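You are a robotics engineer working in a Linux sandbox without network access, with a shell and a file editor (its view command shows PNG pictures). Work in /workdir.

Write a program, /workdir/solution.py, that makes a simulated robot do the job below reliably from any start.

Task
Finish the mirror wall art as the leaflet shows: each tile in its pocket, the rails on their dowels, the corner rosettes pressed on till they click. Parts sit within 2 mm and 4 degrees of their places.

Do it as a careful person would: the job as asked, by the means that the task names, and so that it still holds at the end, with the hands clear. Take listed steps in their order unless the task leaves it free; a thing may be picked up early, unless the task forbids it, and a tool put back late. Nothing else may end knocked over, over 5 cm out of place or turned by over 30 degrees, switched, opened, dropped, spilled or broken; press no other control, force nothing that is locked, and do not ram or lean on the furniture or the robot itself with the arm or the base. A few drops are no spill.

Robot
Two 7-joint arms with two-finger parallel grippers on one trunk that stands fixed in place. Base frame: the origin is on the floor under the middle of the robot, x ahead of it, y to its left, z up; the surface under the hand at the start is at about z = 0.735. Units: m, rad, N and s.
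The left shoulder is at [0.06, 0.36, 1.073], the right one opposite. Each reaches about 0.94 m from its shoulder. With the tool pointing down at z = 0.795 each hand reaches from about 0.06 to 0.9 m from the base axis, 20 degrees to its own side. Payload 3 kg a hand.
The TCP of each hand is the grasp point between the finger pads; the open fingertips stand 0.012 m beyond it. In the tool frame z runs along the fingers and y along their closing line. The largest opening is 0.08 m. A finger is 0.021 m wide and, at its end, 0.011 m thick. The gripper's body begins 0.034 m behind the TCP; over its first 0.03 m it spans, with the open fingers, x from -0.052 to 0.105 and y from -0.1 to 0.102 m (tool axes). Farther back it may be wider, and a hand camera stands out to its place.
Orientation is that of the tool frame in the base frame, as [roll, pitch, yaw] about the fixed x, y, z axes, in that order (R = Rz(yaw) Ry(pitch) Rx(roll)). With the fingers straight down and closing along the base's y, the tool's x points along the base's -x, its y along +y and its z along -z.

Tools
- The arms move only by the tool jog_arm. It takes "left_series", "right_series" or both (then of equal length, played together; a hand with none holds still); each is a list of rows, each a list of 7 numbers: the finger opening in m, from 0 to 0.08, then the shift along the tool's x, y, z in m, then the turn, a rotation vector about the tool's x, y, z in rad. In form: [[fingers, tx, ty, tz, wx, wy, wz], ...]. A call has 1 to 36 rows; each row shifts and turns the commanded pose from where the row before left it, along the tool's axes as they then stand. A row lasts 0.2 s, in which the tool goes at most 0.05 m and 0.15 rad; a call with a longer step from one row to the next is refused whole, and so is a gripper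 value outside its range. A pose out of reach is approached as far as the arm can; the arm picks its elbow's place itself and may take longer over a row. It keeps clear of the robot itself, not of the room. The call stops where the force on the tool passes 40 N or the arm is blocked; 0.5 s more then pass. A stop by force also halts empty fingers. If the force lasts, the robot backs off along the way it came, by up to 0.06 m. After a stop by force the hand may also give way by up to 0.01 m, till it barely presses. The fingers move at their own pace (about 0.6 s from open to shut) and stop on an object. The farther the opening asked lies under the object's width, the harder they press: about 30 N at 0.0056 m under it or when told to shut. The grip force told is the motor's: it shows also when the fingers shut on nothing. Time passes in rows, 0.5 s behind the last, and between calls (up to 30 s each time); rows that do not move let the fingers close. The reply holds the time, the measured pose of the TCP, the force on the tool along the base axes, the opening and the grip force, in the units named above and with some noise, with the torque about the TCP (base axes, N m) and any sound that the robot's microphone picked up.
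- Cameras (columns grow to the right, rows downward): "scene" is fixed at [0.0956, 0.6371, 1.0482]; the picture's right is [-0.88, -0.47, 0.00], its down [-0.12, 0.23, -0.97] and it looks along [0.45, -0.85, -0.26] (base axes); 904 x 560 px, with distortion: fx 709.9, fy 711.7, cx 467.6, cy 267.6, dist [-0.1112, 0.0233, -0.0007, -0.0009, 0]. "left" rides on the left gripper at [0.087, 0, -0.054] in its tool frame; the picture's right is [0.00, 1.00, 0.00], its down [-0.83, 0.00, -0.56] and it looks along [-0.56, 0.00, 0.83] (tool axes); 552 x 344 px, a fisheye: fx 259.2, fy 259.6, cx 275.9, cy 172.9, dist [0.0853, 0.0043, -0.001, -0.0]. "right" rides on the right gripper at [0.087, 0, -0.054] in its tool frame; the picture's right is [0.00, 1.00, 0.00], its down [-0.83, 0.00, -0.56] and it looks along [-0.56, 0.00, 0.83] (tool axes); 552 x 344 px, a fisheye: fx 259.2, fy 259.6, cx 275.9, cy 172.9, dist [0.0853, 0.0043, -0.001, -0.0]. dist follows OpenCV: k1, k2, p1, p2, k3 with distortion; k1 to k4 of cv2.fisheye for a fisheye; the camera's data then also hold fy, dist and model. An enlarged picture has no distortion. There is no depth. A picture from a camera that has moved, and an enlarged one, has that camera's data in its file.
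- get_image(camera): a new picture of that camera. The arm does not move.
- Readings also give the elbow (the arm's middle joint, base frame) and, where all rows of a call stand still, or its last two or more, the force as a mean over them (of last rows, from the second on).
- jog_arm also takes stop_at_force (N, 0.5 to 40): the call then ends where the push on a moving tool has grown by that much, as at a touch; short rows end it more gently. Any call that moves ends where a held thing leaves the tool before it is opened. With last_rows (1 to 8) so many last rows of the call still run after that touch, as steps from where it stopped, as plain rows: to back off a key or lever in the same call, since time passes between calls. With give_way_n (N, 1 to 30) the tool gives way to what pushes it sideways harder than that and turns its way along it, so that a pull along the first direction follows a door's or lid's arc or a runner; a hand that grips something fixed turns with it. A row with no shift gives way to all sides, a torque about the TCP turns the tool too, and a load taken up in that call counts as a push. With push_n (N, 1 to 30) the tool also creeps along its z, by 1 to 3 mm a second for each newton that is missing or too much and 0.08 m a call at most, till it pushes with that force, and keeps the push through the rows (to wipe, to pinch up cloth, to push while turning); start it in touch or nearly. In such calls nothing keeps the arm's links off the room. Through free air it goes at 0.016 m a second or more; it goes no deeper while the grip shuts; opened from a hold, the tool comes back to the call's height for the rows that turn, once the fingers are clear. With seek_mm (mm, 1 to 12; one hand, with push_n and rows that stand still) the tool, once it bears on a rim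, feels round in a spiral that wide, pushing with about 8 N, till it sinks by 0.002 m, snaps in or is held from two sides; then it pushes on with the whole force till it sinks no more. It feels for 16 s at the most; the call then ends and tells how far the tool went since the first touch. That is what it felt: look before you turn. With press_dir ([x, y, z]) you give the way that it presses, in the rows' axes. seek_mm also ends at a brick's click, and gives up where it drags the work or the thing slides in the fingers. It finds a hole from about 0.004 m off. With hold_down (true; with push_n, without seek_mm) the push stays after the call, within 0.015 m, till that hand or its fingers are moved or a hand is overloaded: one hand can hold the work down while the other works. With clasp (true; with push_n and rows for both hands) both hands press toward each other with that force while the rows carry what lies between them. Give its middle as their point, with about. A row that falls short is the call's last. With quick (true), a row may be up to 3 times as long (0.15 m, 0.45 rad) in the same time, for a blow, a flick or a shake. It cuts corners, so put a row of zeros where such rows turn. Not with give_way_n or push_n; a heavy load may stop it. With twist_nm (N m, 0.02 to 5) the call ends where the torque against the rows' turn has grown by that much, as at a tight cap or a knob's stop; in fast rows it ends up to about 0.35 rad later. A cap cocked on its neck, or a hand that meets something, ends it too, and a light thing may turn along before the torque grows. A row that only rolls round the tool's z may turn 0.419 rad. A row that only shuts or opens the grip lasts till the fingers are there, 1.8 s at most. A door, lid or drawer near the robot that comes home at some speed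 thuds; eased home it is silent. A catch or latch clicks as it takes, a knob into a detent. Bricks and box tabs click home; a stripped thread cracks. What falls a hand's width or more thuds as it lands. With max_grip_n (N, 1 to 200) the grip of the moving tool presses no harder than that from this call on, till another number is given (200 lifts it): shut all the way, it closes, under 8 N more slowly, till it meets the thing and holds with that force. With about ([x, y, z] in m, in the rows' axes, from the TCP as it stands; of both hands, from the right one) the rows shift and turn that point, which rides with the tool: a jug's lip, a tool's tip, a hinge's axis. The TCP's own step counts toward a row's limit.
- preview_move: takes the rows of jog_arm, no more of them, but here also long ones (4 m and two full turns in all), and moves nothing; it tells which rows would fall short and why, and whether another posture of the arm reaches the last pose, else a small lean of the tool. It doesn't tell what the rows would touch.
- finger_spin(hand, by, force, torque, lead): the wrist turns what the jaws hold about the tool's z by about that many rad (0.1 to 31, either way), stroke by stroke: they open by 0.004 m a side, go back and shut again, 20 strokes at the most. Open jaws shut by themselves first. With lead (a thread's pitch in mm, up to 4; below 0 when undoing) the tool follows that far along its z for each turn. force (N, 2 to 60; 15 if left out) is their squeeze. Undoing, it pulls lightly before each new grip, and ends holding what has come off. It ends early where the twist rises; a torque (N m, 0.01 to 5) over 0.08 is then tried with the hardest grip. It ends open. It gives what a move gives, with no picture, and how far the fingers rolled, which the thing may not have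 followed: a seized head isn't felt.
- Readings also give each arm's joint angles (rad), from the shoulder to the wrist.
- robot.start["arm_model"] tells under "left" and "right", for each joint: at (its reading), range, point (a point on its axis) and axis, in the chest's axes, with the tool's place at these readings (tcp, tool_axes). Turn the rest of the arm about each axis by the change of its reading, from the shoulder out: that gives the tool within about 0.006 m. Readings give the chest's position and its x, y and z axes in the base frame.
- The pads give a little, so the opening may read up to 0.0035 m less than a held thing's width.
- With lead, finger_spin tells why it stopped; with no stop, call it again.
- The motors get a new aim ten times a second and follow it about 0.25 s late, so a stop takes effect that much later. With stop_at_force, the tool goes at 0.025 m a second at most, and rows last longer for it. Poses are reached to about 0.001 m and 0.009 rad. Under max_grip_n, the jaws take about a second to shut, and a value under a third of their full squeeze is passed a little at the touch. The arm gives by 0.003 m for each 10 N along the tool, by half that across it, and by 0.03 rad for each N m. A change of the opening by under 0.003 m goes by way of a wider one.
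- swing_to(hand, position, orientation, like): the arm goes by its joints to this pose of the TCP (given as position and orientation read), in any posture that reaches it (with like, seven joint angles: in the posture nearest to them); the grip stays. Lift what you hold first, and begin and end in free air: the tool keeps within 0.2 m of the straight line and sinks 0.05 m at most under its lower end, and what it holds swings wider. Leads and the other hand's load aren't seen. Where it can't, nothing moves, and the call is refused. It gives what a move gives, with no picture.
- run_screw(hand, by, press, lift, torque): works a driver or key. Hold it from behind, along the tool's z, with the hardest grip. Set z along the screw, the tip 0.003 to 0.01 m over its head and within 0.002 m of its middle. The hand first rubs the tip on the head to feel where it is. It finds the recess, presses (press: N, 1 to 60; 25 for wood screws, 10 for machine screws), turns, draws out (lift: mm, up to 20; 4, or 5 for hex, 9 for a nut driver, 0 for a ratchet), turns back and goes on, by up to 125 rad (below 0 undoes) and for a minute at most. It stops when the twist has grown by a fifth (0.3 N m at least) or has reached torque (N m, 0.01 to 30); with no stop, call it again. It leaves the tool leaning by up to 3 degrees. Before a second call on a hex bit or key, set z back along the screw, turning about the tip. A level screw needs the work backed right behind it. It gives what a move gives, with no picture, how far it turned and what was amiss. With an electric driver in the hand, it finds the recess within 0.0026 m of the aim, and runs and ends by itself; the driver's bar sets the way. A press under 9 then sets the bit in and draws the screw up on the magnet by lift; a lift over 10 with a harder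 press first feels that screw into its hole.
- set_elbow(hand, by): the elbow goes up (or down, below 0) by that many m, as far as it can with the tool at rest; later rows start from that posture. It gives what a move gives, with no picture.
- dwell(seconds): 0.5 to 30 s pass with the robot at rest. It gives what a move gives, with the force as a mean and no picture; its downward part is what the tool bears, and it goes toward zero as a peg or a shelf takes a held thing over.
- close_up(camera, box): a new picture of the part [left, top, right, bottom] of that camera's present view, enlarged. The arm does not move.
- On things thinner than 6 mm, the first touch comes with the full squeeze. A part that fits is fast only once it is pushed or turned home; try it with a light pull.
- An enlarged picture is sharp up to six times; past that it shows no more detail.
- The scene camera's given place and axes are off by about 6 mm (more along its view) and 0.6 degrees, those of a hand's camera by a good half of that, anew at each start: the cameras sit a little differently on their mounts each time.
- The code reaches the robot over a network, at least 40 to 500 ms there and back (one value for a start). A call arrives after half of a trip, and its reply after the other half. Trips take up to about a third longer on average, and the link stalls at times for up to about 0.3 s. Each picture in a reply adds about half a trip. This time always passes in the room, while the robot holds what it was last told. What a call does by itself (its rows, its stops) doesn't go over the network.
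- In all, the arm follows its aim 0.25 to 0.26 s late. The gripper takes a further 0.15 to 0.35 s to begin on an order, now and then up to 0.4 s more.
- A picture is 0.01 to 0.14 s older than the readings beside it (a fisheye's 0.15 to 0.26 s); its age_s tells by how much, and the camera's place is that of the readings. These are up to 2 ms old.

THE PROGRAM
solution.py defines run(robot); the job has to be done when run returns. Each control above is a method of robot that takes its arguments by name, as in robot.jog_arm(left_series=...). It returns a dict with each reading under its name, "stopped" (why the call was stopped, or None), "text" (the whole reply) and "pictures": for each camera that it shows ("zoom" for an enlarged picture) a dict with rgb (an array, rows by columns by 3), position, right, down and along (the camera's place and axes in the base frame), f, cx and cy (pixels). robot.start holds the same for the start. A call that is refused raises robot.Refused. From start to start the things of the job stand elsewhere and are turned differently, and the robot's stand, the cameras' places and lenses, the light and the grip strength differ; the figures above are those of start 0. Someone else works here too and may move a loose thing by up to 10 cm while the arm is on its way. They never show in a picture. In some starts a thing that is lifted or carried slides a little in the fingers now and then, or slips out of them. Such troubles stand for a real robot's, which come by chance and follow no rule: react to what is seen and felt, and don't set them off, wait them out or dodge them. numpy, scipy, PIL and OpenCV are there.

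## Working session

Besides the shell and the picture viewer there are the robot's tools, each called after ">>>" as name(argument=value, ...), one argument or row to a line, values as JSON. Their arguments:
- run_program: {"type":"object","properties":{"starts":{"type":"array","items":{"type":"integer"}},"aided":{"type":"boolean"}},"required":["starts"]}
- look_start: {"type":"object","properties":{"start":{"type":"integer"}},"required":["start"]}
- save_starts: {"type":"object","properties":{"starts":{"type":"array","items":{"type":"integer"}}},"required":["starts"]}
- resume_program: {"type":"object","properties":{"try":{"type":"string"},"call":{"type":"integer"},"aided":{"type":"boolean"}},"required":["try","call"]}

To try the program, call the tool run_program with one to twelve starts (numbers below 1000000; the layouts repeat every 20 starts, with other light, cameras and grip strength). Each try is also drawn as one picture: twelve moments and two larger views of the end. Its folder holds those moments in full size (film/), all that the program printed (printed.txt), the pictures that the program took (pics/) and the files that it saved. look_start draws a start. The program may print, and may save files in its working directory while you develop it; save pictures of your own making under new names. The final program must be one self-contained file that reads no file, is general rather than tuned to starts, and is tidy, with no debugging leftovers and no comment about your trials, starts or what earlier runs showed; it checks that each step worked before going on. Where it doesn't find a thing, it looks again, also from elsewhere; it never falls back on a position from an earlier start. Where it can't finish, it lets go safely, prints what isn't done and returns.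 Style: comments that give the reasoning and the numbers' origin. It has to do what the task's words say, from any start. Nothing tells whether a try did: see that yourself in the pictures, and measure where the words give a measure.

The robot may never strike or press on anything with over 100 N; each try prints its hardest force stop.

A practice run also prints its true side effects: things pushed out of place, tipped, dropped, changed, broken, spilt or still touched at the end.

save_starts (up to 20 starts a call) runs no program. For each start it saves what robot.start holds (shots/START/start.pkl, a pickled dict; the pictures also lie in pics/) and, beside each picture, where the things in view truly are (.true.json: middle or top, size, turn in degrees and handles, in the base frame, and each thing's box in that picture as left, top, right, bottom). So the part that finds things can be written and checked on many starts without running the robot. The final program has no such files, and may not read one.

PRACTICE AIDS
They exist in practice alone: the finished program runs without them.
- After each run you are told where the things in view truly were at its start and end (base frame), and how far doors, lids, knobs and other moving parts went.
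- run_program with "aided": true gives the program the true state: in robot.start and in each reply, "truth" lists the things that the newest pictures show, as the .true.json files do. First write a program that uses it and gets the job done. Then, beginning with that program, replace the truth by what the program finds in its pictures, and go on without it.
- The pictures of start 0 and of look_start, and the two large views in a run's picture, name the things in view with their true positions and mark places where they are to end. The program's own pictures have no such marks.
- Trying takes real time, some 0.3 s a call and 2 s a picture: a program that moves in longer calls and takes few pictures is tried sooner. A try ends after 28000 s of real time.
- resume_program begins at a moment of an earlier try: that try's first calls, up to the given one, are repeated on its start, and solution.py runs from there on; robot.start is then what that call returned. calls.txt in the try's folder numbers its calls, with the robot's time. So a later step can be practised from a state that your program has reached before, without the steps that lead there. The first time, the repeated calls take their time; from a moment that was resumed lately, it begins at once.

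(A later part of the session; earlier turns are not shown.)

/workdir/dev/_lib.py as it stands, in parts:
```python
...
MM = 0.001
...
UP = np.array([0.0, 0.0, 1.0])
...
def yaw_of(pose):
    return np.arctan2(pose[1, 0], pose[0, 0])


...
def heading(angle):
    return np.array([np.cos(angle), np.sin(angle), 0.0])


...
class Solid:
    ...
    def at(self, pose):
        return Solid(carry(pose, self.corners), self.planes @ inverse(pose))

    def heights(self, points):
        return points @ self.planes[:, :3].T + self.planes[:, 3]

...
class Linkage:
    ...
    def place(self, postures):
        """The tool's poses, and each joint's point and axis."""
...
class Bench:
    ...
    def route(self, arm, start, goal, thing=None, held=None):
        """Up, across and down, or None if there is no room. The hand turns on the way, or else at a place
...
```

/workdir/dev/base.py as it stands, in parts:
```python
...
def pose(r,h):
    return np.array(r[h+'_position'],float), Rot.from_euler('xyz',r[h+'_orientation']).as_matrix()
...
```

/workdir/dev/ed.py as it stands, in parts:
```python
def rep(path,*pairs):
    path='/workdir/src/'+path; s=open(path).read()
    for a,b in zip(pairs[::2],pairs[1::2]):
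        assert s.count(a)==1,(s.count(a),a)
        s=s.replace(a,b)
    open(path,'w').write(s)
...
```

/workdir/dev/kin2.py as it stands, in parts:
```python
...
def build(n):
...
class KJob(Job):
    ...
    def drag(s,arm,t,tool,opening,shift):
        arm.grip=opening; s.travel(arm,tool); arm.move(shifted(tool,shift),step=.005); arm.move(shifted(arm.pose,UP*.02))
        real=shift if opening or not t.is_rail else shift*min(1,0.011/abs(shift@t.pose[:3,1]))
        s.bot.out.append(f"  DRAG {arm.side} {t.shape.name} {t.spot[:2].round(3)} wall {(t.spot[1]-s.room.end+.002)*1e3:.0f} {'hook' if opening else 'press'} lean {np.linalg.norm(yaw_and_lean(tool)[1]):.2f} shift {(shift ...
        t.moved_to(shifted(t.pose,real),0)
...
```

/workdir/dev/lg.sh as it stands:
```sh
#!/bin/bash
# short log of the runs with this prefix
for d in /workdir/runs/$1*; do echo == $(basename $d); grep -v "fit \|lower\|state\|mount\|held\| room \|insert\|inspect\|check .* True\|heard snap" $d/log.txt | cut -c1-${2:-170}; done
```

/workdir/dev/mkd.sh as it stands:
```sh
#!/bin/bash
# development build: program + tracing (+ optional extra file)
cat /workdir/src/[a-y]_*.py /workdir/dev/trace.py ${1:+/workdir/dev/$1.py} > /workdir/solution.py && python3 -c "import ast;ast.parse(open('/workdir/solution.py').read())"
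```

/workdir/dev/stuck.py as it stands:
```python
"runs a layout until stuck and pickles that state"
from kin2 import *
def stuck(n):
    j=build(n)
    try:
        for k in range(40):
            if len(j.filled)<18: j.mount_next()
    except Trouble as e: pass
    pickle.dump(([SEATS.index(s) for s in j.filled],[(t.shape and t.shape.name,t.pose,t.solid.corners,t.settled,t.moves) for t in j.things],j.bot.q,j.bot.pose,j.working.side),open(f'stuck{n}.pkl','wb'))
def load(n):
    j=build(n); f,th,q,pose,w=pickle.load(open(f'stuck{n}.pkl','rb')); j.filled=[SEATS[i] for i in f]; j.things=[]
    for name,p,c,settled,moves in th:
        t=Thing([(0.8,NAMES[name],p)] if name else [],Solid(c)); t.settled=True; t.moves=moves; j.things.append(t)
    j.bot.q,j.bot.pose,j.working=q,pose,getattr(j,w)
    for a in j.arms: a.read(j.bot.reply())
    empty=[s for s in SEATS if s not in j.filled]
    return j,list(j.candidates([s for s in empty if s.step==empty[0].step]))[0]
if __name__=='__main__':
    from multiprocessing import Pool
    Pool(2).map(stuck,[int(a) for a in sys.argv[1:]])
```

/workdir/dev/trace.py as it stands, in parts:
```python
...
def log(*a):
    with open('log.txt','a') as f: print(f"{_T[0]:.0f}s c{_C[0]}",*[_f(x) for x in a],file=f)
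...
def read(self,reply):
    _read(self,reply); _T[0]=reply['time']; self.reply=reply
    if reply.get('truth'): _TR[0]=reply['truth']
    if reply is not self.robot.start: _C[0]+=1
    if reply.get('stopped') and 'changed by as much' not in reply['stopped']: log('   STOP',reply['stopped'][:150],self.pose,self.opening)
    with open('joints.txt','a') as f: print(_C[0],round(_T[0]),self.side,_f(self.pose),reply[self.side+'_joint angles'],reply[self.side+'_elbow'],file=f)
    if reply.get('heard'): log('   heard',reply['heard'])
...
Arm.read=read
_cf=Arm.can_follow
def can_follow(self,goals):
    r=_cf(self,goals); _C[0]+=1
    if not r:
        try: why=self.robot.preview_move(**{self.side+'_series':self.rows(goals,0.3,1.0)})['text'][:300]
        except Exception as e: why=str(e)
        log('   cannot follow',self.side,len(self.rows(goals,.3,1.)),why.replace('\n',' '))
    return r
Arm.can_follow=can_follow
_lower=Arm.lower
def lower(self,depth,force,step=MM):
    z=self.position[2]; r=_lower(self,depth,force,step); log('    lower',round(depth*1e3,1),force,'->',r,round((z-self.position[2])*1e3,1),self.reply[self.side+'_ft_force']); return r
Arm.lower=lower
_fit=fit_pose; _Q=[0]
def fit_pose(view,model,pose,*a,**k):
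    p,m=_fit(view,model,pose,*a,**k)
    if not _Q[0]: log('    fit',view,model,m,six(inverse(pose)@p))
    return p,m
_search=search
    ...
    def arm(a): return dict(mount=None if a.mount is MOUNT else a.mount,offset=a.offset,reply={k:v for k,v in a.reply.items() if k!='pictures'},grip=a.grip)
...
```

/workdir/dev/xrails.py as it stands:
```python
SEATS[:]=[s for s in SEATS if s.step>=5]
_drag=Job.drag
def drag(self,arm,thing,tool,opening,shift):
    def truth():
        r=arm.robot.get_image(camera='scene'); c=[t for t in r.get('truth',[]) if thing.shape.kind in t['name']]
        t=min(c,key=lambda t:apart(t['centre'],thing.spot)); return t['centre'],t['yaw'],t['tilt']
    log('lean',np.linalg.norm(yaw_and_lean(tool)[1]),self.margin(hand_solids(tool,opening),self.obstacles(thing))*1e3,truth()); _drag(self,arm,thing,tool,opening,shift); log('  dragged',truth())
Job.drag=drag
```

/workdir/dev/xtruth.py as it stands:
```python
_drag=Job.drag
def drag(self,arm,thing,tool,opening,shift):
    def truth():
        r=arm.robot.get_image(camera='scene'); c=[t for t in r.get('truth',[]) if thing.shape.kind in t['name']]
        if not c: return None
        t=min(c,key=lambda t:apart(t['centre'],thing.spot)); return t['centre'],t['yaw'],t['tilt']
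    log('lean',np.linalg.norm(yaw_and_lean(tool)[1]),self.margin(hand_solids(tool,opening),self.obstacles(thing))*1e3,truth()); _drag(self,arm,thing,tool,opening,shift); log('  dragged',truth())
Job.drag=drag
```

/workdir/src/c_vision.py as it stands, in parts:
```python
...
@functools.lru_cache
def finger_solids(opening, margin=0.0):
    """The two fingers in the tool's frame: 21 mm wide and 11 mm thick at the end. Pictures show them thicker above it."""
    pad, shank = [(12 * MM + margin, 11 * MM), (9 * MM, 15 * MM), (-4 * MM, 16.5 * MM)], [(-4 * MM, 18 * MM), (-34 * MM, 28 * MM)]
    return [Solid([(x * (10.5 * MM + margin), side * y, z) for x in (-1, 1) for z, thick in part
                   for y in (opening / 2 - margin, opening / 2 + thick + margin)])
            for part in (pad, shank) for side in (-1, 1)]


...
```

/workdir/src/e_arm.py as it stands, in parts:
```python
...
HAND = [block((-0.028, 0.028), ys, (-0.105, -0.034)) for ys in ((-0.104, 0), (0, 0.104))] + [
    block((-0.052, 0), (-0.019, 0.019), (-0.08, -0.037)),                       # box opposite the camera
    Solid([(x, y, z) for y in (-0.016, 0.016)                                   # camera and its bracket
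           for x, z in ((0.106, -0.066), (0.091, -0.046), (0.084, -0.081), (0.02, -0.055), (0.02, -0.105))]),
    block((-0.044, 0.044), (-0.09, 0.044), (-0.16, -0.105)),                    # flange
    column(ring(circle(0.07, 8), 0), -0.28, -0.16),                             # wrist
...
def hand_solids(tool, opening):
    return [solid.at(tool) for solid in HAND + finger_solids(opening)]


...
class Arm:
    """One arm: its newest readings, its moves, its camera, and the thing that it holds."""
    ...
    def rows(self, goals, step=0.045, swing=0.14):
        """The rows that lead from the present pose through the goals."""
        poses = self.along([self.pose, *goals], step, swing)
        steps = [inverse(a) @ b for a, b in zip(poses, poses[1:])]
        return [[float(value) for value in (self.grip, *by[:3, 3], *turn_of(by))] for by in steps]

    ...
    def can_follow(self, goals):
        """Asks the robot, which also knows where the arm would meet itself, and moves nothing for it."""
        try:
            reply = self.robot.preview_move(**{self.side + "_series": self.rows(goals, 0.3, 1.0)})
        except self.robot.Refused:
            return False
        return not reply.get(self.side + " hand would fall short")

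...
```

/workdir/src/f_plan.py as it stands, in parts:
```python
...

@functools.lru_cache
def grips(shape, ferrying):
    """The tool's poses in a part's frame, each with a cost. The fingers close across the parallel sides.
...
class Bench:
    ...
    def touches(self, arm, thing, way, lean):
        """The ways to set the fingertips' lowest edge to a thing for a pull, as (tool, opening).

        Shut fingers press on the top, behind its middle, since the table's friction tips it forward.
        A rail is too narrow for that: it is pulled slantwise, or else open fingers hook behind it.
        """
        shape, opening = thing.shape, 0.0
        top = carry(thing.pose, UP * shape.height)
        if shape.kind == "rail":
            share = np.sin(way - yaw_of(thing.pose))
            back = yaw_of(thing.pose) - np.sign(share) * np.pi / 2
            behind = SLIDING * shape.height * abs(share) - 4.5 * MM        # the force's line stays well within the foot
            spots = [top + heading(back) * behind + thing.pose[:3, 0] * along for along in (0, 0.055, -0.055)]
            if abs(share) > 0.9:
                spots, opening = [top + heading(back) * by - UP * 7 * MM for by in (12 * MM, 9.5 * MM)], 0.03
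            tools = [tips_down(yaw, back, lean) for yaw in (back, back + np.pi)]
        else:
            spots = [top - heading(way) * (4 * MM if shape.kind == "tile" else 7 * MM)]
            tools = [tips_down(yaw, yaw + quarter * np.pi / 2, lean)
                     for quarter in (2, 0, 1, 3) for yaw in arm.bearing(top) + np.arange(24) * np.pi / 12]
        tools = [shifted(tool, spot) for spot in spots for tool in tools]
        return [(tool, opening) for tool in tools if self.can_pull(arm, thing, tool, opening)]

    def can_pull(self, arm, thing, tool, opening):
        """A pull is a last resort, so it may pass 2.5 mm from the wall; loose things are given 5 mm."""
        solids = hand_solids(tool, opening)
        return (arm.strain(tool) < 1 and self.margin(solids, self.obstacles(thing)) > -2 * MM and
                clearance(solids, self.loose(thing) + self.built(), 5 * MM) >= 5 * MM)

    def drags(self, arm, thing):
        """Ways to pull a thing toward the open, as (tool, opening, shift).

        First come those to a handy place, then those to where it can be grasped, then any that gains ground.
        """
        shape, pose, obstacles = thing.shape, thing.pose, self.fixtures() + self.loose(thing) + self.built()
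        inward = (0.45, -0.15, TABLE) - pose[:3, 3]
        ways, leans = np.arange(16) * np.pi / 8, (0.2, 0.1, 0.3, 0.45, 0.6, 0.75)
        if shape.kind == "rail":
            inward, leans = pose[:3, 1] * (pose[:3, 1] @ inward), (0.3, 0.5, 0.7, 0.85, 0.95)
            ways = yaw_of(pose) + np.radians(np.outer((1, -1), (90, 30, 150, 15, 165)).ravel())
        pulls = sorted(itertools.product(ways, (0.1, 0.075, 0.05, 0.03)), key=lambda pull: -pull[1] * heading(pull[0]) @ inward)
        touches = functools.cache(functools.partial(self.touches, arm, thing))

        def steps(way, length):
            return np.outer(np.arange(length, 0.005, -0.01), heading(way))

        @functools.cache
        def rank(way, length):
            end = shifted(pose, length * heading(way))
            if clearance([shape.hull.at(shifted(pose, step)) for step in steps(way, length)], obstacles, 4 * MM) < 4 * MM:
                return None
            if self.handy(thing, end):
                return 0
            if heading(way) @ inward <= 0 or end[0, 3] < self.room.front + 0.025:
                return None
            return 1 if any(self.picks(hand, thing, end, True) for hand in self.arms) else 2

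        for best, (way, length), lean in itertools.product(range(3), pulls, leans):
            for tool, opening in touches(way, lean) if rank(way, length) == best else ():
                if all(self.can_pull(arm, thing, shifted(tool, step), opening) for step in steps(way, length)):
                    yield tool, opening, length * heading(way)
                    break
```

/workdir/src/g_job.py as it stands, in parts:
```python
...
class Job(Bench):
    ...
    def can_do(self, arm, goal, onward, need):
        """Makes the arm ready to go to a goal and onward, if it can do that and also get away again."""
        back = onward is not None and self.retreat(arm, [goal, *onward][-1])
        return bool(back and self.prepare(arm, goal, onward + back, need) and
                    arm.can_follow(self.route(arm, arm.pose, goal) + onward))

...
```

```bash
cd /workdir/dev; cat > _e.py <<'E'
from ed import *
rep('f_plan.py','''        A rail is too narrow for that: it is pulled slantwise, or else open fingers hook behind it.
''','''        A rail is too narrow for that: it is pulled slantwise, or else open fingers hook behind it.
        Leaning by over 0.8 rad the fingers slide on a top, so they then bear on the bevel behind it.
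''','''            spots = [top + heading(back) * behind + thing.pose[:3, 0] * along for along in (0, 0.055, -0.055)]
            if abs(share) > 0.9:
                spots, opening = [top + heading(back) * by - UP * 7 * MM for by in (12 * MM, 9.5 * MM)], 0.03
''','''            edge = top + heading(back) * behind if lean < 0.8 else top + heading(back) * 7.5 * MM - UP * 1.5 * MM
            spots = [edge + thing.pose[:3, 0] * along for along in (0, 0.04, -0.04, 0.065, -0.065)]
            if abs(share) > 0.9:
                spots, opening = [top + heading(back) * by - UP * 7 * MM for by in (12 * MM, 9.5 * MM) if lean < 1], 0.03
''','''        """A pull is a last resort, so it may pass 2.5 mm from the wall; loose things are given 5 mm."""
        solids = hand_solids(tool, opening)
''','''        """A pull is a last resort, so the hand may pass 2.5 mm from the wall and 5 mm from loose things,
        and the fingers 1 mm nearer still."""
        solids = [solid.at(tool) for solid in HAND + finger_solids(opening, -1 * MM)]
''','''        ways, leans = np.arange(16) * np.pi / 8, (0.2, 0.1, 0.3, 0.45, 0.6, 0.75)
''','''        pulls = itertools.product(np.arange(16) * np.pi / 8, (0.1, 0.075, 0.05, 0.03))
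        leans = 0.2, 0.45, 0.1, 0.3, 0.6, 0.7
''','''(0.3, 0.5, 0.7, 0.85, 0.95)
            ways = yaw_of(pose) + np.radians(np.outer((1, -1), (90, 30, 150, 15, 165)).ravel())
        pulls = sorted(itertools.product(ways, (0.1, 0.075, 0.05, 0.03)), key=lambda pull: -pull[1] * heading(pull[0]) @ inward)
''','''(0.3, 0.5, 0.7, 0.85, 0.95, 1.05)
            # Pressing fingers slide off the narrow top when they have gone about 20 mm across.
            pulls = [(yaw_of(pose) + side * np.radians(angle), length) for side in (1, -1) for angle, length in (
                (90, 0.1), (90, 0.075), (90, 0.05), (90, 0.03), (35, 0.04), (145, 0.04), (15, 0.075), (165, 0.075))]
        pulls = sorted(pulls, key=lambda pull: -pull[1] * heading(pull[0]) @ inward)
''','''itertools.product(range(3), pulls, leans):''','''itertools.product(range(3), pulls, np.roll(leans, -thing.moves)):''',
'''then any that gains ground.
''','''then any that gains ground.
        A thing that has to be pulled again is tried with another lean.
''')
rep('e_arm.py','self.rows(goals, 0.3, 1.0)','self.rows(goals, 0.15, 0.5)')
rep('c_vision.py','def finger_solids','@functools.lru_cache\ndef finger_solids')
E
python3 _e.py; sed -i 's/self.rows(goals,0.3,1.0)/self.rows(goals,0.15,0.5)/; s/self.rows(goals,.3,1.)/self.rows(goals,.15,.5)/' trace.py; sed -i 's/min(1,0.011\/abs(shift@t.pose\[:3,1\]))/min(1,0.012\/abs(shift@t.pose[:3,1]))/; s/lean {np.linalg.norm(yaw_and_lean(tool)\[1\]):.2f} shift/lean {np.linalg.norm(yaw_and_lean(tool)[1])*np.sign(tool[2,0]+1e-6):.2f} shift/' kin2.py; export OMP_NUM_THREADS=1 OPENBLAS_NUM_THREADS=1; time python3 kin2.py 4 18 2 9 11 13 | grep -v "tile\|seat" | cut -c1-200
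```

```text
L4 filled 18 worst 0.018 swings 11 4|4LLLLLLLLLL|R|L|RRRRR|L cpu 64 slowest 15
  !! left gap 0.069@(4, 2) miss 0.000 low 0.000 hand 0.002 from [0.61 0.16 0.76] to [0.57 0.14 0.76] q [ 1.2  0.8 -0.7  2.1  0.6  0.6  1.6] load None
  FERRY right long rail [ 0.42 -0.51] lean 0.00 open 12 -> [ 0.5 -0.1]
  DRAG right short rail [ 0.428 -0.564] wall 77 hook lean -0.30 shift [ -9. 100.]
  DRAG right short rail [ 0.312 -0.623] wall 18 press lean 1.05 shift [31. 25.]
  DRAG right short rail [ 0.329 -0.61 ] wall 31 hook lean 0.95 shift [ -6. 100.]
L18 filled 18 worst 0.019 swings 12 4|4LLLLLLLLLL|RRRRRRR|L cpu 79 slowest 21
  DRAG right short rail [ 0.323 -0.54 ] wall 100 hook lean 0.70 shift [26. 97.]
  DRAG right short rail [ 0.376 -0.622] wall 18 press lean 1.05 shift [-31.  25.]
  DRAG right short rail [ 0.359 -0.609] wall 31 hook lean 0.95 shift [  5. 100.]
  !! right gap 0.034@(0, 0) miss 0.016 low 0.000 hand 0.020 from [ 0.56 -0.08  0.86] to [ 0.48 -0.25  1.01] q [ 1.3 -0.5 -1.   2.5 -0.5  1.   1. ] load None
  FERRY right rosette [ 0.5  -0.56] lean 0.25 open 12 -> [ 0.34 -0.42]
L2 filled 18 worst 0.026 swings 2 4|4|RRRRRR||R|L|RRRRRRRRRR cpu 27 slowest 5
  DRAG right short rail [ 0.546 -0.556] wall 84 hook lean -0.30 shift [  1. 100.]
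  DRAG right short rail [ 0.54  -0.613] wall 27 hook lean 0.95 shift [-14.  99.]
L9 filled 18 worst 0.024 swings 5 4|4LLLLLLLL|RRRRRRRRRR cpu 24 slowest 3
  DRAG right short rail [ 0.445 -0.549] wall 91 hook lean -0.30 shift [-17.  98.]
  DRAG right short rail [ 0.432 -0.613] wall 27 hook lean 0.95 shift [  6. 100.]
L11 filled 18 worst 0.021 swings 10 4|4LLLLLLLLLL|RRRRRRR|L cpu 39 slowest 18
  DRAG right short rail [ 0.315 -0.481] wall 109 hook lean 0.85 shift [ 8. 75.]
  DRAG right short rail [ 0.314 -0.561] wall 29 hook lean 0.95 shift [  5. 100.]
L13 filled 18 worst 0.016 swings 14 4|4LL|RRRRRR|LL|RRRRRRR|L cpu 25 slowest 2
  DRAG right short rail [ 0.331 -0.489] wall 102 hook lean 0.70 shift [ -5. 100.]
  DRAG right short rail [ 0.38  -0.554] wall 36 hook lean 0.95 shift [-30.  95.]
real	2m13.537s
user	4m19.245s
sys	0m0.391s
```

```bash
cd /workdir/dev; (echo "SEATS[:]=[s for s in SEATS if s.step>=5]"; cat xtruth.py) > xrails.py; ./mkd.sh xrails
```

```text
(no output)
```

>>> run_program(
  starts=[4,18],
  aided=true,
)

```text
start 4: the program ran to its end; ended at 636 s after 316 calls; force stops 0; side effects: none; picture: runs/033_start4/film.png
truly, at the start (base frame, m): painted art panel middle [0.355, -0.243, 0.745], turned -87.0 degrees; gold mirror tile middle [0.607, 0.153, 0.742], turned 65.0 degrees; black mirror tile middle [0.513, -0.061, 0.742], turned -76.0 degrees; silver mirror tile middle [0.48, 0.216, 0.742], turned -27.0 degrees; silver mirror tile middle [0.29, 0.064, 0.742], turned 80.0 degrees; gold mirror tile middle [0.285, -0.013, 0.742], turned -89.0 degrees; silver mirror tile middle [0.417, 0.017, 0.742], turned -55.0 degrees; black mirror tile middle [0.347, 0.188, 0.742], turned -111.0 degrees; black mirror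 tile middle [0.505, 0.152, 0.742], turned 35.0 degrees; silver mirror tile middle [0.43, 0.164, 0.742], turned -9.0 degrees; gold mirror tile middle [0.349, -0.006, 0.742], turned -88.0 degrees; long frame rail middle [0.361, -0.434, 0.746], turned 3.0 degrees; long frame rail middle [0.422, -0.508, 0.746], turned -1.0 degrees; short frame rail middle [0.311, -0.623, 0.746], turned 3.0 degrees; short frame rail middle [0.428, -0.563, 0.746], turned 5.0 degrees; corner rosette middle [0.578, -0.104, 0.754], turned -129.0 degrees
truly, at the end (base frame, m): painted art panel middle [0.354, -0.243, 0.745], turned -86.0 degrees; gold mirror tile middle [0.607, 0.153, 0.742], turned 65.0 degrees; black mirror tile middle [0.513, -0.061, 0.742], turned -76.0 degrees; silver mirror tile middle [0.48, 0.216, 0.742], turned -27.0 degrees; silver mirror tile middle [0.29, 0.064, 0.742], turned 80.0 degrees; gold mirror tile middle [0.285, -0.013, 0.742], turned -89.0 degrees; silver mirror tile middle [0.417, 0.017, 0.742], turned -55.0 degrees; black mirror tile middle [0.347, 0.188, 0.742], turned -111.0 degrees; black mirror tile middle [0.505, 0.152, 0.742], turned 35.0 degrees; silver mirror tile middle [0.43, 0.164, 0.742], turned -9.0 degrees; gold mirror tile middle [0.349, -0.006, 0.742], turned -88.0 degrees; long frame rail middle [0.45, -0.236, 0.755], turned 94.0 degrees; long frame rail middle [0.258, -0.249, 0.755], turned 94.0 degrees; short frame rail middle [0.363, -0.378, 0.755], turned 4.0 degrees; short frame rail middle [0.345, -0.107, 0.755], turned 4.0 degrees; corner rosette middle [0.249, -0.114, 0.763], turned -126.0 degrees
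Looking again: the right arm stopped in row 4 (right hand): the arm was blocked (arm near the robot's body); the commanded pose is now the measured one.
Looking again: the right arm stopped in row 6 (right hand): the arm was blocked (arm near the robot's body); the commanded pose is now the measured one.
The wall art is finished.

start 18: the program ran to its end; ended at 595 s after 291 calls; force stops 0; side effects: none; picture: runs/033_start18/film.png
truly, at the start (base frame, m): painted art panel middle [0.349, -0.23, 0.745], turned -91.0 degrees; gold mirror tile middle [0.385, 0.195, 0.742], turned 52.0 degrees; black mirror tile middle [0.452, 0.121, 0.742], turned -7.0 degrees; silver mirror tile middle [0.269, 0.075, 0.742], turned -98.0 degrees; silver mirror tile middle [0.328, 0.086, 0.742], turned 154.0 degrees; gold mirror tile middle [0.543, 0.054, 0.742], turned -108.0 degrees; silver mirror tile middle [0.669, -0.026, 0.742], turned 16.0 degrees; black mirror tile middle [0.471, 0.026, 0.742], turned 75.0 degrees; black mirror tile middle [0.323, 0.226, 0.742], turned -70.0 degrees; silver mirror tile middle [0.624, 0.148, 0.742], turned 129.0 degrees; gold mirror tile middle [0.399, -0.03, 0.742], turned -19.0 degrees; long frame rail middle [0.388, -0.421, 0.746], turned -5.0 degrees; long frame rail middle [0.382, -0.475, 0.746], turned 0.0 degrees; short frame rail middle [0.376, -0.622, 0.746], turned -3.0 degrees; short frame rail middle [0.323, -0.54, 0.746], turned -15.0 degrees; corner rosette middle [0.577, -0.079, 0.754], turned 140.0 degrees
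truly, at the end (base frame, m): painted art panel middle [0.348, -0.229, 0.745], turned -91.0 degrees; gold mirror tile middle [0.385, 0.195, 0.742], turned 52.0 degrees; black mirror tile middle [0.452, 0.121, 0.742], turned -7.0 degrees; silver mirror tile middle [0.269, 0.075, 0.742], turned -98.0 degrees; silver mirror tile middle [0.328, 0.086, 0.742], turned 154.0 degrees; gold mirror tile middle [0.543, 0.054, 0.742], turned -108.0 degrees; silver mirror tile middle [0.669, -0.026, 0.742], turned 16.0 degrees; black mirror tile middle [0.471, 0.026, 0.742], turned 75.0 degrees; black mirror tile middle [0.323, 0.226, 0.742], turned -70.0 degrees; silver mirror tile middle [0.624, 0.148, 0.742], turned 129.0 degrees; gold mirror tile middle [0.399, -0.03, 0.742], turned -19.0 degrees; long frame rail middle [0.445, -0.231, 0.755], turned 89.0 degrees; long frame rail middle [0.252, -0.228, 0.755], turned 89.0 degrees; short frame rail middle [0.35, -0.093, 0.755], turned -1.0 degrees; short frame rail middle [0.346, -0.365, 0.755], turned -1.0 degrees; corner rosette middle [0.255, -0.092, 0.763], turned -176.0 degrees
The wall art is finished.
```

```bash
cd /workdir; dev/lg.sh 033 190 | grep -v "^[0-9]*s c[0-9]* take\|push True\|park\| swing" | cut -c1-220
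```

```text
== 033_start18
0s c0 survey
208s c102 lean 0.7 4.0 [[0.323, -0.54, 0.746], -15.0, 0]
208s c102 drag right <short rail 0.84 [0.323, -0.54]> [319.7, -552.2, 765.9, -104.8] 0.03 [0.025, 0.097, 0.0]
230s c111   dragged [[0.35, -0.443, 0.746], -15.0, 0]
279s c141 lean 1.05 -2.126 [[0.376, -0.622, 0.746], -3.0, 0]
279s c141 drag right <short rail 0.78 [0.375, -0.622]> [310.3, -621.2, 770.6, -93.1] 0.0 [-0.031, 0.025, 0.0]
301s c146   dragged [[0.349, -0.605, 0.746], -15.0, 0]
324s c154 lean 0.95 0.6 [[0.349, -0.605, 0.746], -15.0, 0]
324s c154 drag right <short rail 0.81 [0.349, -0.605]> [346.7, -612.7, 765.7, -104.8] 0.03 [0.026, 0.097, 0.0]
345s c163   dragged [[0.373, -0.51, 0.746], -15.0, 0]
500s c247   push False [-0.0, 0.7, 11.9, 0.1, 0.0, 0.0]
== 033_start4
0s c0 survey
164s c85 set_down right [500.0, 20.0, 735.0, -136.3]
233s c118 lean 0.3 4.0 [[0.428, -0.563, 0.746], 5.0, 0]
233s c118 drag right <short rail 0.92 [0.428, -0.563]> [429.7, -581.8, 764.6, 95.0] 0.03 [-0.009, 0.1, 0.0]
252s c125   dragged [[0.42, -0.465, 0.746], 5.0, 0]
293s c147 lean 1.05 -2.661 [[0.311, -0.623, 0.746], 3.0, 0]
293s c147 drag right <short rail 0.75 [0.312, -0.623]> [376.9, -621.7, 770.7, -86.6] 0.0 [0.031, 0.025, 0.0]
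309s c152   dragged [[0.337, -0.604, 0.746], 16.0, 0]
337s c160 lean 0.95 0.249 [[0.337, -0.604, 0.746], 16.0, 0]
337s c160 drag right <short rail 0.78 [0.338, -0.605]> [340.1, -612.8, 765.5, -74.5] 0.03 [-0.008, 0.029, 0.0]
350s c165   dragged [[0.33, -0.577, 0.746], 15.0, 0]
352s c166    STOP stopped in row 4 (right hand): the arm was blocked (arm near the robot's body); the commanded pose is now the measured one [334.6, -574.3, 822.2, -75.4] 0.031
352s c166 TROUBLE the right arm stopped in row 4 (right hand): the arm was blocked (arm near the robot's body); the commanded pose is now the measured one
356s c168    STOP stopped in row 6 (right hand): the arm was blocked (arm near the robot's body); the commanded pose is now the measured one [334.9, -575.6, 856.0, -75.3] 0.036
356s c168 TROUBLE the right arm stopped in row 6 (right hand): the arm was blocked (arm near the robot's body); the commanded pose is now the measured one
356s c168 survey
421s c191 lean 0.85 4.0 [[0.33, -0.577, 0.746], 15.0, 0]
421s c191 drag right <short rail 0.92 [0.33, -0.578]> [331.7, -582.9, 771.2, -74.9] 0.0 [0.026, 0.031, 0.0]
440s c199   dragged [[0.346, -0.539, 0.746], 17.0, 0]
```

```bash
cd /workdir/runs; awk '$1>=159 && $1<=170' 033_start4/joints.txt | cut -c1-130; awk '$1>=538 && $1<=541' 032_start4/joints.txt | cut -c1-130;  awk '$1>=160 && $1<=165' 033_start18/joints.txt | cut -c1-130; grep -c "cannot follow" 03[123]*/log.txt; grep -h "cannot follow" 03[123]*/log.txt | head -5 | cut -c1-330; awk '{c=substr($2,2)+0} c>=240 && c<=256' 033_start18/log.txt | cut -c1-150
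```

```text
159 337 right [476.6, -253.9, 1012.9, -93.4] [1.161, -0.436, -0.89, 2.517, -0.417, 0.955, -0.941] [0.0826, -0.4693, 1.3786]
161 342 right [340.0, -613.1, 779.7, -74.8] [0.141, 0.387, -0.593, 2.738, -2.332, 0.735, 0.117] [0.2484, -0.3767, 1.3402]
162 345 right [339.2, -610.3, 769.6, -74.8] [0.136, 0.429, -0.567, 2.726, -2.33, 0.744, 0.155] [0.26, -0.3769, 1.3331]
163 347 right [332.3, -582.0, 770.3, -74.8] [0.185, 0.396, -0.536, 2.782, -2.251, 0.78, 0.147] [0.2547, -0.368, 1.3357]
164 348 right [332.7, -583.1, 769.4, -74.8] [0.182, 0.401, -0.536, 2.777, -2.257, 0.777, 0.148] [0.2508, -0.3673, 1.3379]
165 350 right [332.9, -584.2, 788.8, -74.8] [0.188, 0.305, -0.576, 2.813, -2.246, 0.773, 0.066] [0.2265, -0.374, 1.3545]
166 352 right [334.6, -574.3, 822.2, -75.4] [0.204, 0.113, -0.63, 2.876, -2.175, 0.764, -0.119] [0.1684, -0.3889, 1.3808]
167 354 right [335.0, -574.7, 821.0, -75.2] [0.204, 0.115, -0.63, 2.876, -2.176, 0.766, -0.117] [0.1684, -0.3889, 1.3808]
168 356 right [334.9, -575.6, 856.0, -75.3] [-0.044, -0.077, -0.44, 2.934, -2.117, 0.778, -0.311] [0.1085, -0.3954, 1.3965]
169 362 right [576.0, -421.3, 1098.0, -179.9] [0.246, -0.047, -0.356, 2.032, -0.026, 1.257, -0.099] [0.1251, -0.3743, 1.3944]
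538 1135 right [477.1, -254.0, 1012.7, -95.7] [1.175, -0.442, -0.904, 2.517, -0.424, 0.955, -0.895] [0.0857, -0.4662, 1.3827]
540 1139 right [366.6, -502.0, 879.0, -91.9] [0.417, -0.246, -0.714, 2.889, -1.358, 0.782, -0.66] [0.0647, -0.4139, 1.3962]
541 1145 right [605.8, -415.4, 1097.7, -179.9] [0.56, 0.056, -0.67, 1.923, 0.024, 1.276, -0.12] [0.157, -0.3614, 1.3857]
160 336 right [346.6, -611.4, 769.1, -104.8] [0.461, 0.602, -0.819, 2.611, -1.414, 0.527, -0.183] [0.2868, -0.3145, 1.3029]
161 342 right [372.0, -514.9, 770.7, -104.7] [0.578, 0.497, -0.642, 2.634, -1.121, 0.707, -0.262] [0.2615, -0.2858, 1.32]
162 343 right [370.7, -519.8, 769.9, -104.8] [0.572, 0.503, -0.651, 2.635, -1.136, 0.696, -0.257] [0.2644, -0.2868, 1.3201]
163 345 right [370.4, -521.0, 788.9, -104.8] [0.585, 0.424, -0.675, 2.662, -1.143, 0.742, -0.29] [0.249, -0.3005, 1.3346]
165 354 right [382.9, -458.2, 932.1, 79.1] [0.387, -0.534, -0.827, 2.871, -0.452, 0.723, 1.751] [-0.023, -0.4562, 1.372]
031_start12/log.txt:0
031_start6/log.txt:0
032_start18/log.txt:0
032_start4/log.txt:0
033_start18/log.txt:0
033_start4/log.txt:0
488s c241   held [0.0, 0.0, 35.8] lean 0.005 0.035 28.0
488s c241 insert right seat4 [254.4, -92.4, 744.0, 44.3]
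492s c243     fit v45 rosette 0.71 [-0.7, -0.2, -0.0, 0.0, -0.0, 0.0]
492s c243     fit v45 panel 0.769 [-0.8, -0.1, 0.0, -0.0, 0.0, -0.1]
492s c243     fit v45 panel 0.771 [-0.8, -0.1, 0.0, -0.0, 0.0, -0.1]
498s c246     lower 25.1 4 -> True 13.2 [1.4, 1.0, 1.5]
500s c247     lower 11.9 7 -> True 0.0 [0.0, 0.3, 0.2]
500s c247   push False [-0.0, 0.7, 11.9, 0.1, 0.0, 0.0]
501s c249     fit v46 rosette 0.684 [-0.3, -0.1, -0.0, -0.0, -0.0, 0.0]
501s c249     fit v46 rosette 0.785 [1.1, -0.1, -0.5, 0.0, -1.1, 0.0]
501s c249     fit v46 panel 0.738 [0.2, 0.1, -0.0, 0.0, 0.0, 0.0]
501s c249     fit v46 panel 0.738 [0.2, 0.1, -0.0, -0.0, 0.0, 0.0]
509s c252    heard snap
509s c252     lower 24.3 4 -> True 24.5 [-0.4, 0.1, -3.5]
509s c252   push True [0.0, -0.4, -0.2, 0.4, 0.0, 0.0]
518s c256    swing [-0.1, -0.3, 0.3, 2.5, 0.1, 0.9, -1.5] -> [-0.7, -0.5, 1.0, 2.5, 0.5, 1.0, -1.6] off 0.029
```

```bash
cd /workdir/dev; cat > an37.py <<'E'
from stuck import *
import re,glob
j=build(4); a=j.right; K=a.linkage; print(K.lows,K.highs)
def rows(f,side='right'):
    for l in open(f):
        if side in l:
            g=re.findall(r'\[([^\]]*)\]',l); yield int(l.split()[0]),np.array(eval(g[1]))
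def feats(qs):
    tools,points,axes=K.place(qs)
    balls=np.array([points[:,5]-back*K.forward*axes[:,4]+side*axes[:,5] for back,side in ((0,0),(0,0.075),(0.1,0.06),(0.24,0))])
    G=j.pillars[0].heights(balls).max(-1)-0.065
    return np.c_[qs[:,3],G.T,np.linalg.norm(points[:,5]-a.shoulder,axis=1)]
B=[q for c,q in rows('../runs/033_start4/joints.txt') if c in(165,166,168)]+[q for c,q in rows('../runs/032_start4/joints.txt') if c==540]
print(feats(np.array(B)).round(3))
A=[(f[8:19],c,q) for f in glob.glob('../runs/03*/joints.txt') for c,q in rows(f)]
F=feats(np.array([q for *_,q in A])); 
for k in np.argsort(F[:,1:5].min(1))[:14]: print(A[k][:2],F[k].round(3),A[k][2].round(1))
print(np.sort(F[:,0])[-20:])
E
python3 an37.py
```

```text
[-2.86234 -1.72788 -2.86234  0.10472 -2.86234 -0.57596 -3.64774] [2.86234 1.72788 2.86234 3.03687 2.86234 3.12414 2.07694]
[[2.813 0.131 0.074 0.078 0.113 0.285]
 [2.876 0.12  0.058 0.053 0.079 0.265]
 [2.934 0.105 0.04  0.026 0.07  0.246]
 [2.889 0.12  0.052 0.025 0.093 0.261]]
('032_start4/', 540) [2.889 0.12  0.052 0.025 0.093 0.261] [ 0.4 -0.2 -0.7  2.9 -1.4  0.8 -0.7]
('033_start4/', 168) [2.934 0.105 0.04  0.026 0.07  0.246] [-0.  -0.1 -0.4  2.9 -2.1  0.8 -0.3]
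('033_start18', 166) [2.871 0.119 0.091 0.037 0.106 0.267] [ 0.4 -0.5 -0.8  2.9 -0.5  0.7  1.8]
('033_start18', 165) [2.871 0.119 0.091 0.037 0.106 0.267] [ 0.4 -0.5 -0.8  2.9 -0.5  0.7  1.8]
('033_start18', 113) [2.829 0.125 0.099 0.038 0.121 0.28 ] [ 0.3 -0.6 -0.7  2.8 -0.4  1.1  0.3]
('033_start18', 114) [2.829 0.126 0.099 0.038 0.121 0.28 ] [ 0.3 -0.6 -0.7  2.8 -0.4  1.1  0.3]
('032_start18', 385) [2.834 0.125 0.099 0.039 0.12  0.279] [ 0.3 -0.5 -0.7  2.8 -0.4  1.1  0.3]
('032_start18', 384) [2.834 0.125 0.099 0.039 0.119 0.279] [ 0.3 -0.5 -0.7  2.8 -0.4  1.1  0.3]
('033_start18', 139) [2.848 0.132 0.08  0.039 0.106 0.274] [ 1.1 -0.3 -0.7  2.8 -0.9  1.1 -0.4]
('032_start18', 406) [2.847 0.132 0.081 0.04  0.106 0.274] [ 1.1 -0.3 -0.7  2.8 -0.9  1.1 -0.4]
('033_start18', 146) [2.827 0.118 0.05  0.064 0.119 0.281] [ 0.3  0.4 -0.7  2.8 -1.9  0.8  0.1]
('030_start2/', 285) [2.855 0.117 0.114 0.05  0.128 0.272] [ 0.5 -0.4 -0.3  2.9 -0.2  0.8 -0.2]
('032_start4/', 530) [2.801 0.127 0.121 0.051 0.137 0.289] [ 0.8 -0.5 -0.5  2.8 -0.1  1.1  0.5]
('031_start6/', 480) [2.805 0.142 0.096 0.051 0.109 0.288] [ 0.9 -0.2 -0.3  2.8 -0.7  1.1 -0.5]
[2.916 2.916 2.916 2.918 2.918 2.918 2.918 2.925 2.925 2.925 2.929 2.93
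 2.932 2.932 2.934 2.937 2.937 2.941 2.941 2.955]
```

```bash
cd /workdir/dev; cat > _e.py <<'E'
from ed import *
rep('e_arm.py','''        try:
            reply = self.robot.preview_move(**{self.side + "_series": self.rows(goals, 0.15, 0.5)})
''','''        finest = next(rows for scale in itertools.count(1) if len(rows := self.rows(goals, 0.045 * scale, 0.14 * scale)) <= 36)
        try:
            reply = self.robot.preview_move(**{self.side + "_series": finest})
''')
rep('g_job.py','''arm.can_follow(self.route(arm, arm.pose, goal) + onward))''','''arm.can_follow(self.route(arm, arm.pose, goal) + onward + back[:1]))''')
E
python3 _e.py; python3 - <<'E'
s=open('trace.py').read()
a=s.index("_cf=Arm.can_follow"); b=s.index("_lower=Arm.lower")
s=s[:a]+'''_cf=Arm.can_follow
def can_follow(self,goals):
    rob=self.robot; got=[]
    class P:
        Refused=rob.Refused
        def preview_move(s,**k):
            try: r=rob.preview_move(**k)
            except Exception as e: got.append(str(e)); raise
            got.append(r['text']); return r
    self.robot=P()
    try: r=_cf(self,goals)
    finally: self.robot=rob
    _C[0]+=1
    if not r: log('   cannot follow',self.side,goals[-1],got[0][:260].replace('\\n',' '))
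    return r
Arm.can_follow=can_follow
'''+s[b:]
open('trace.py','w').write(s)
E
./mkd.sh xtruth; python3 --version
```

```text
Python 3.13.15
```

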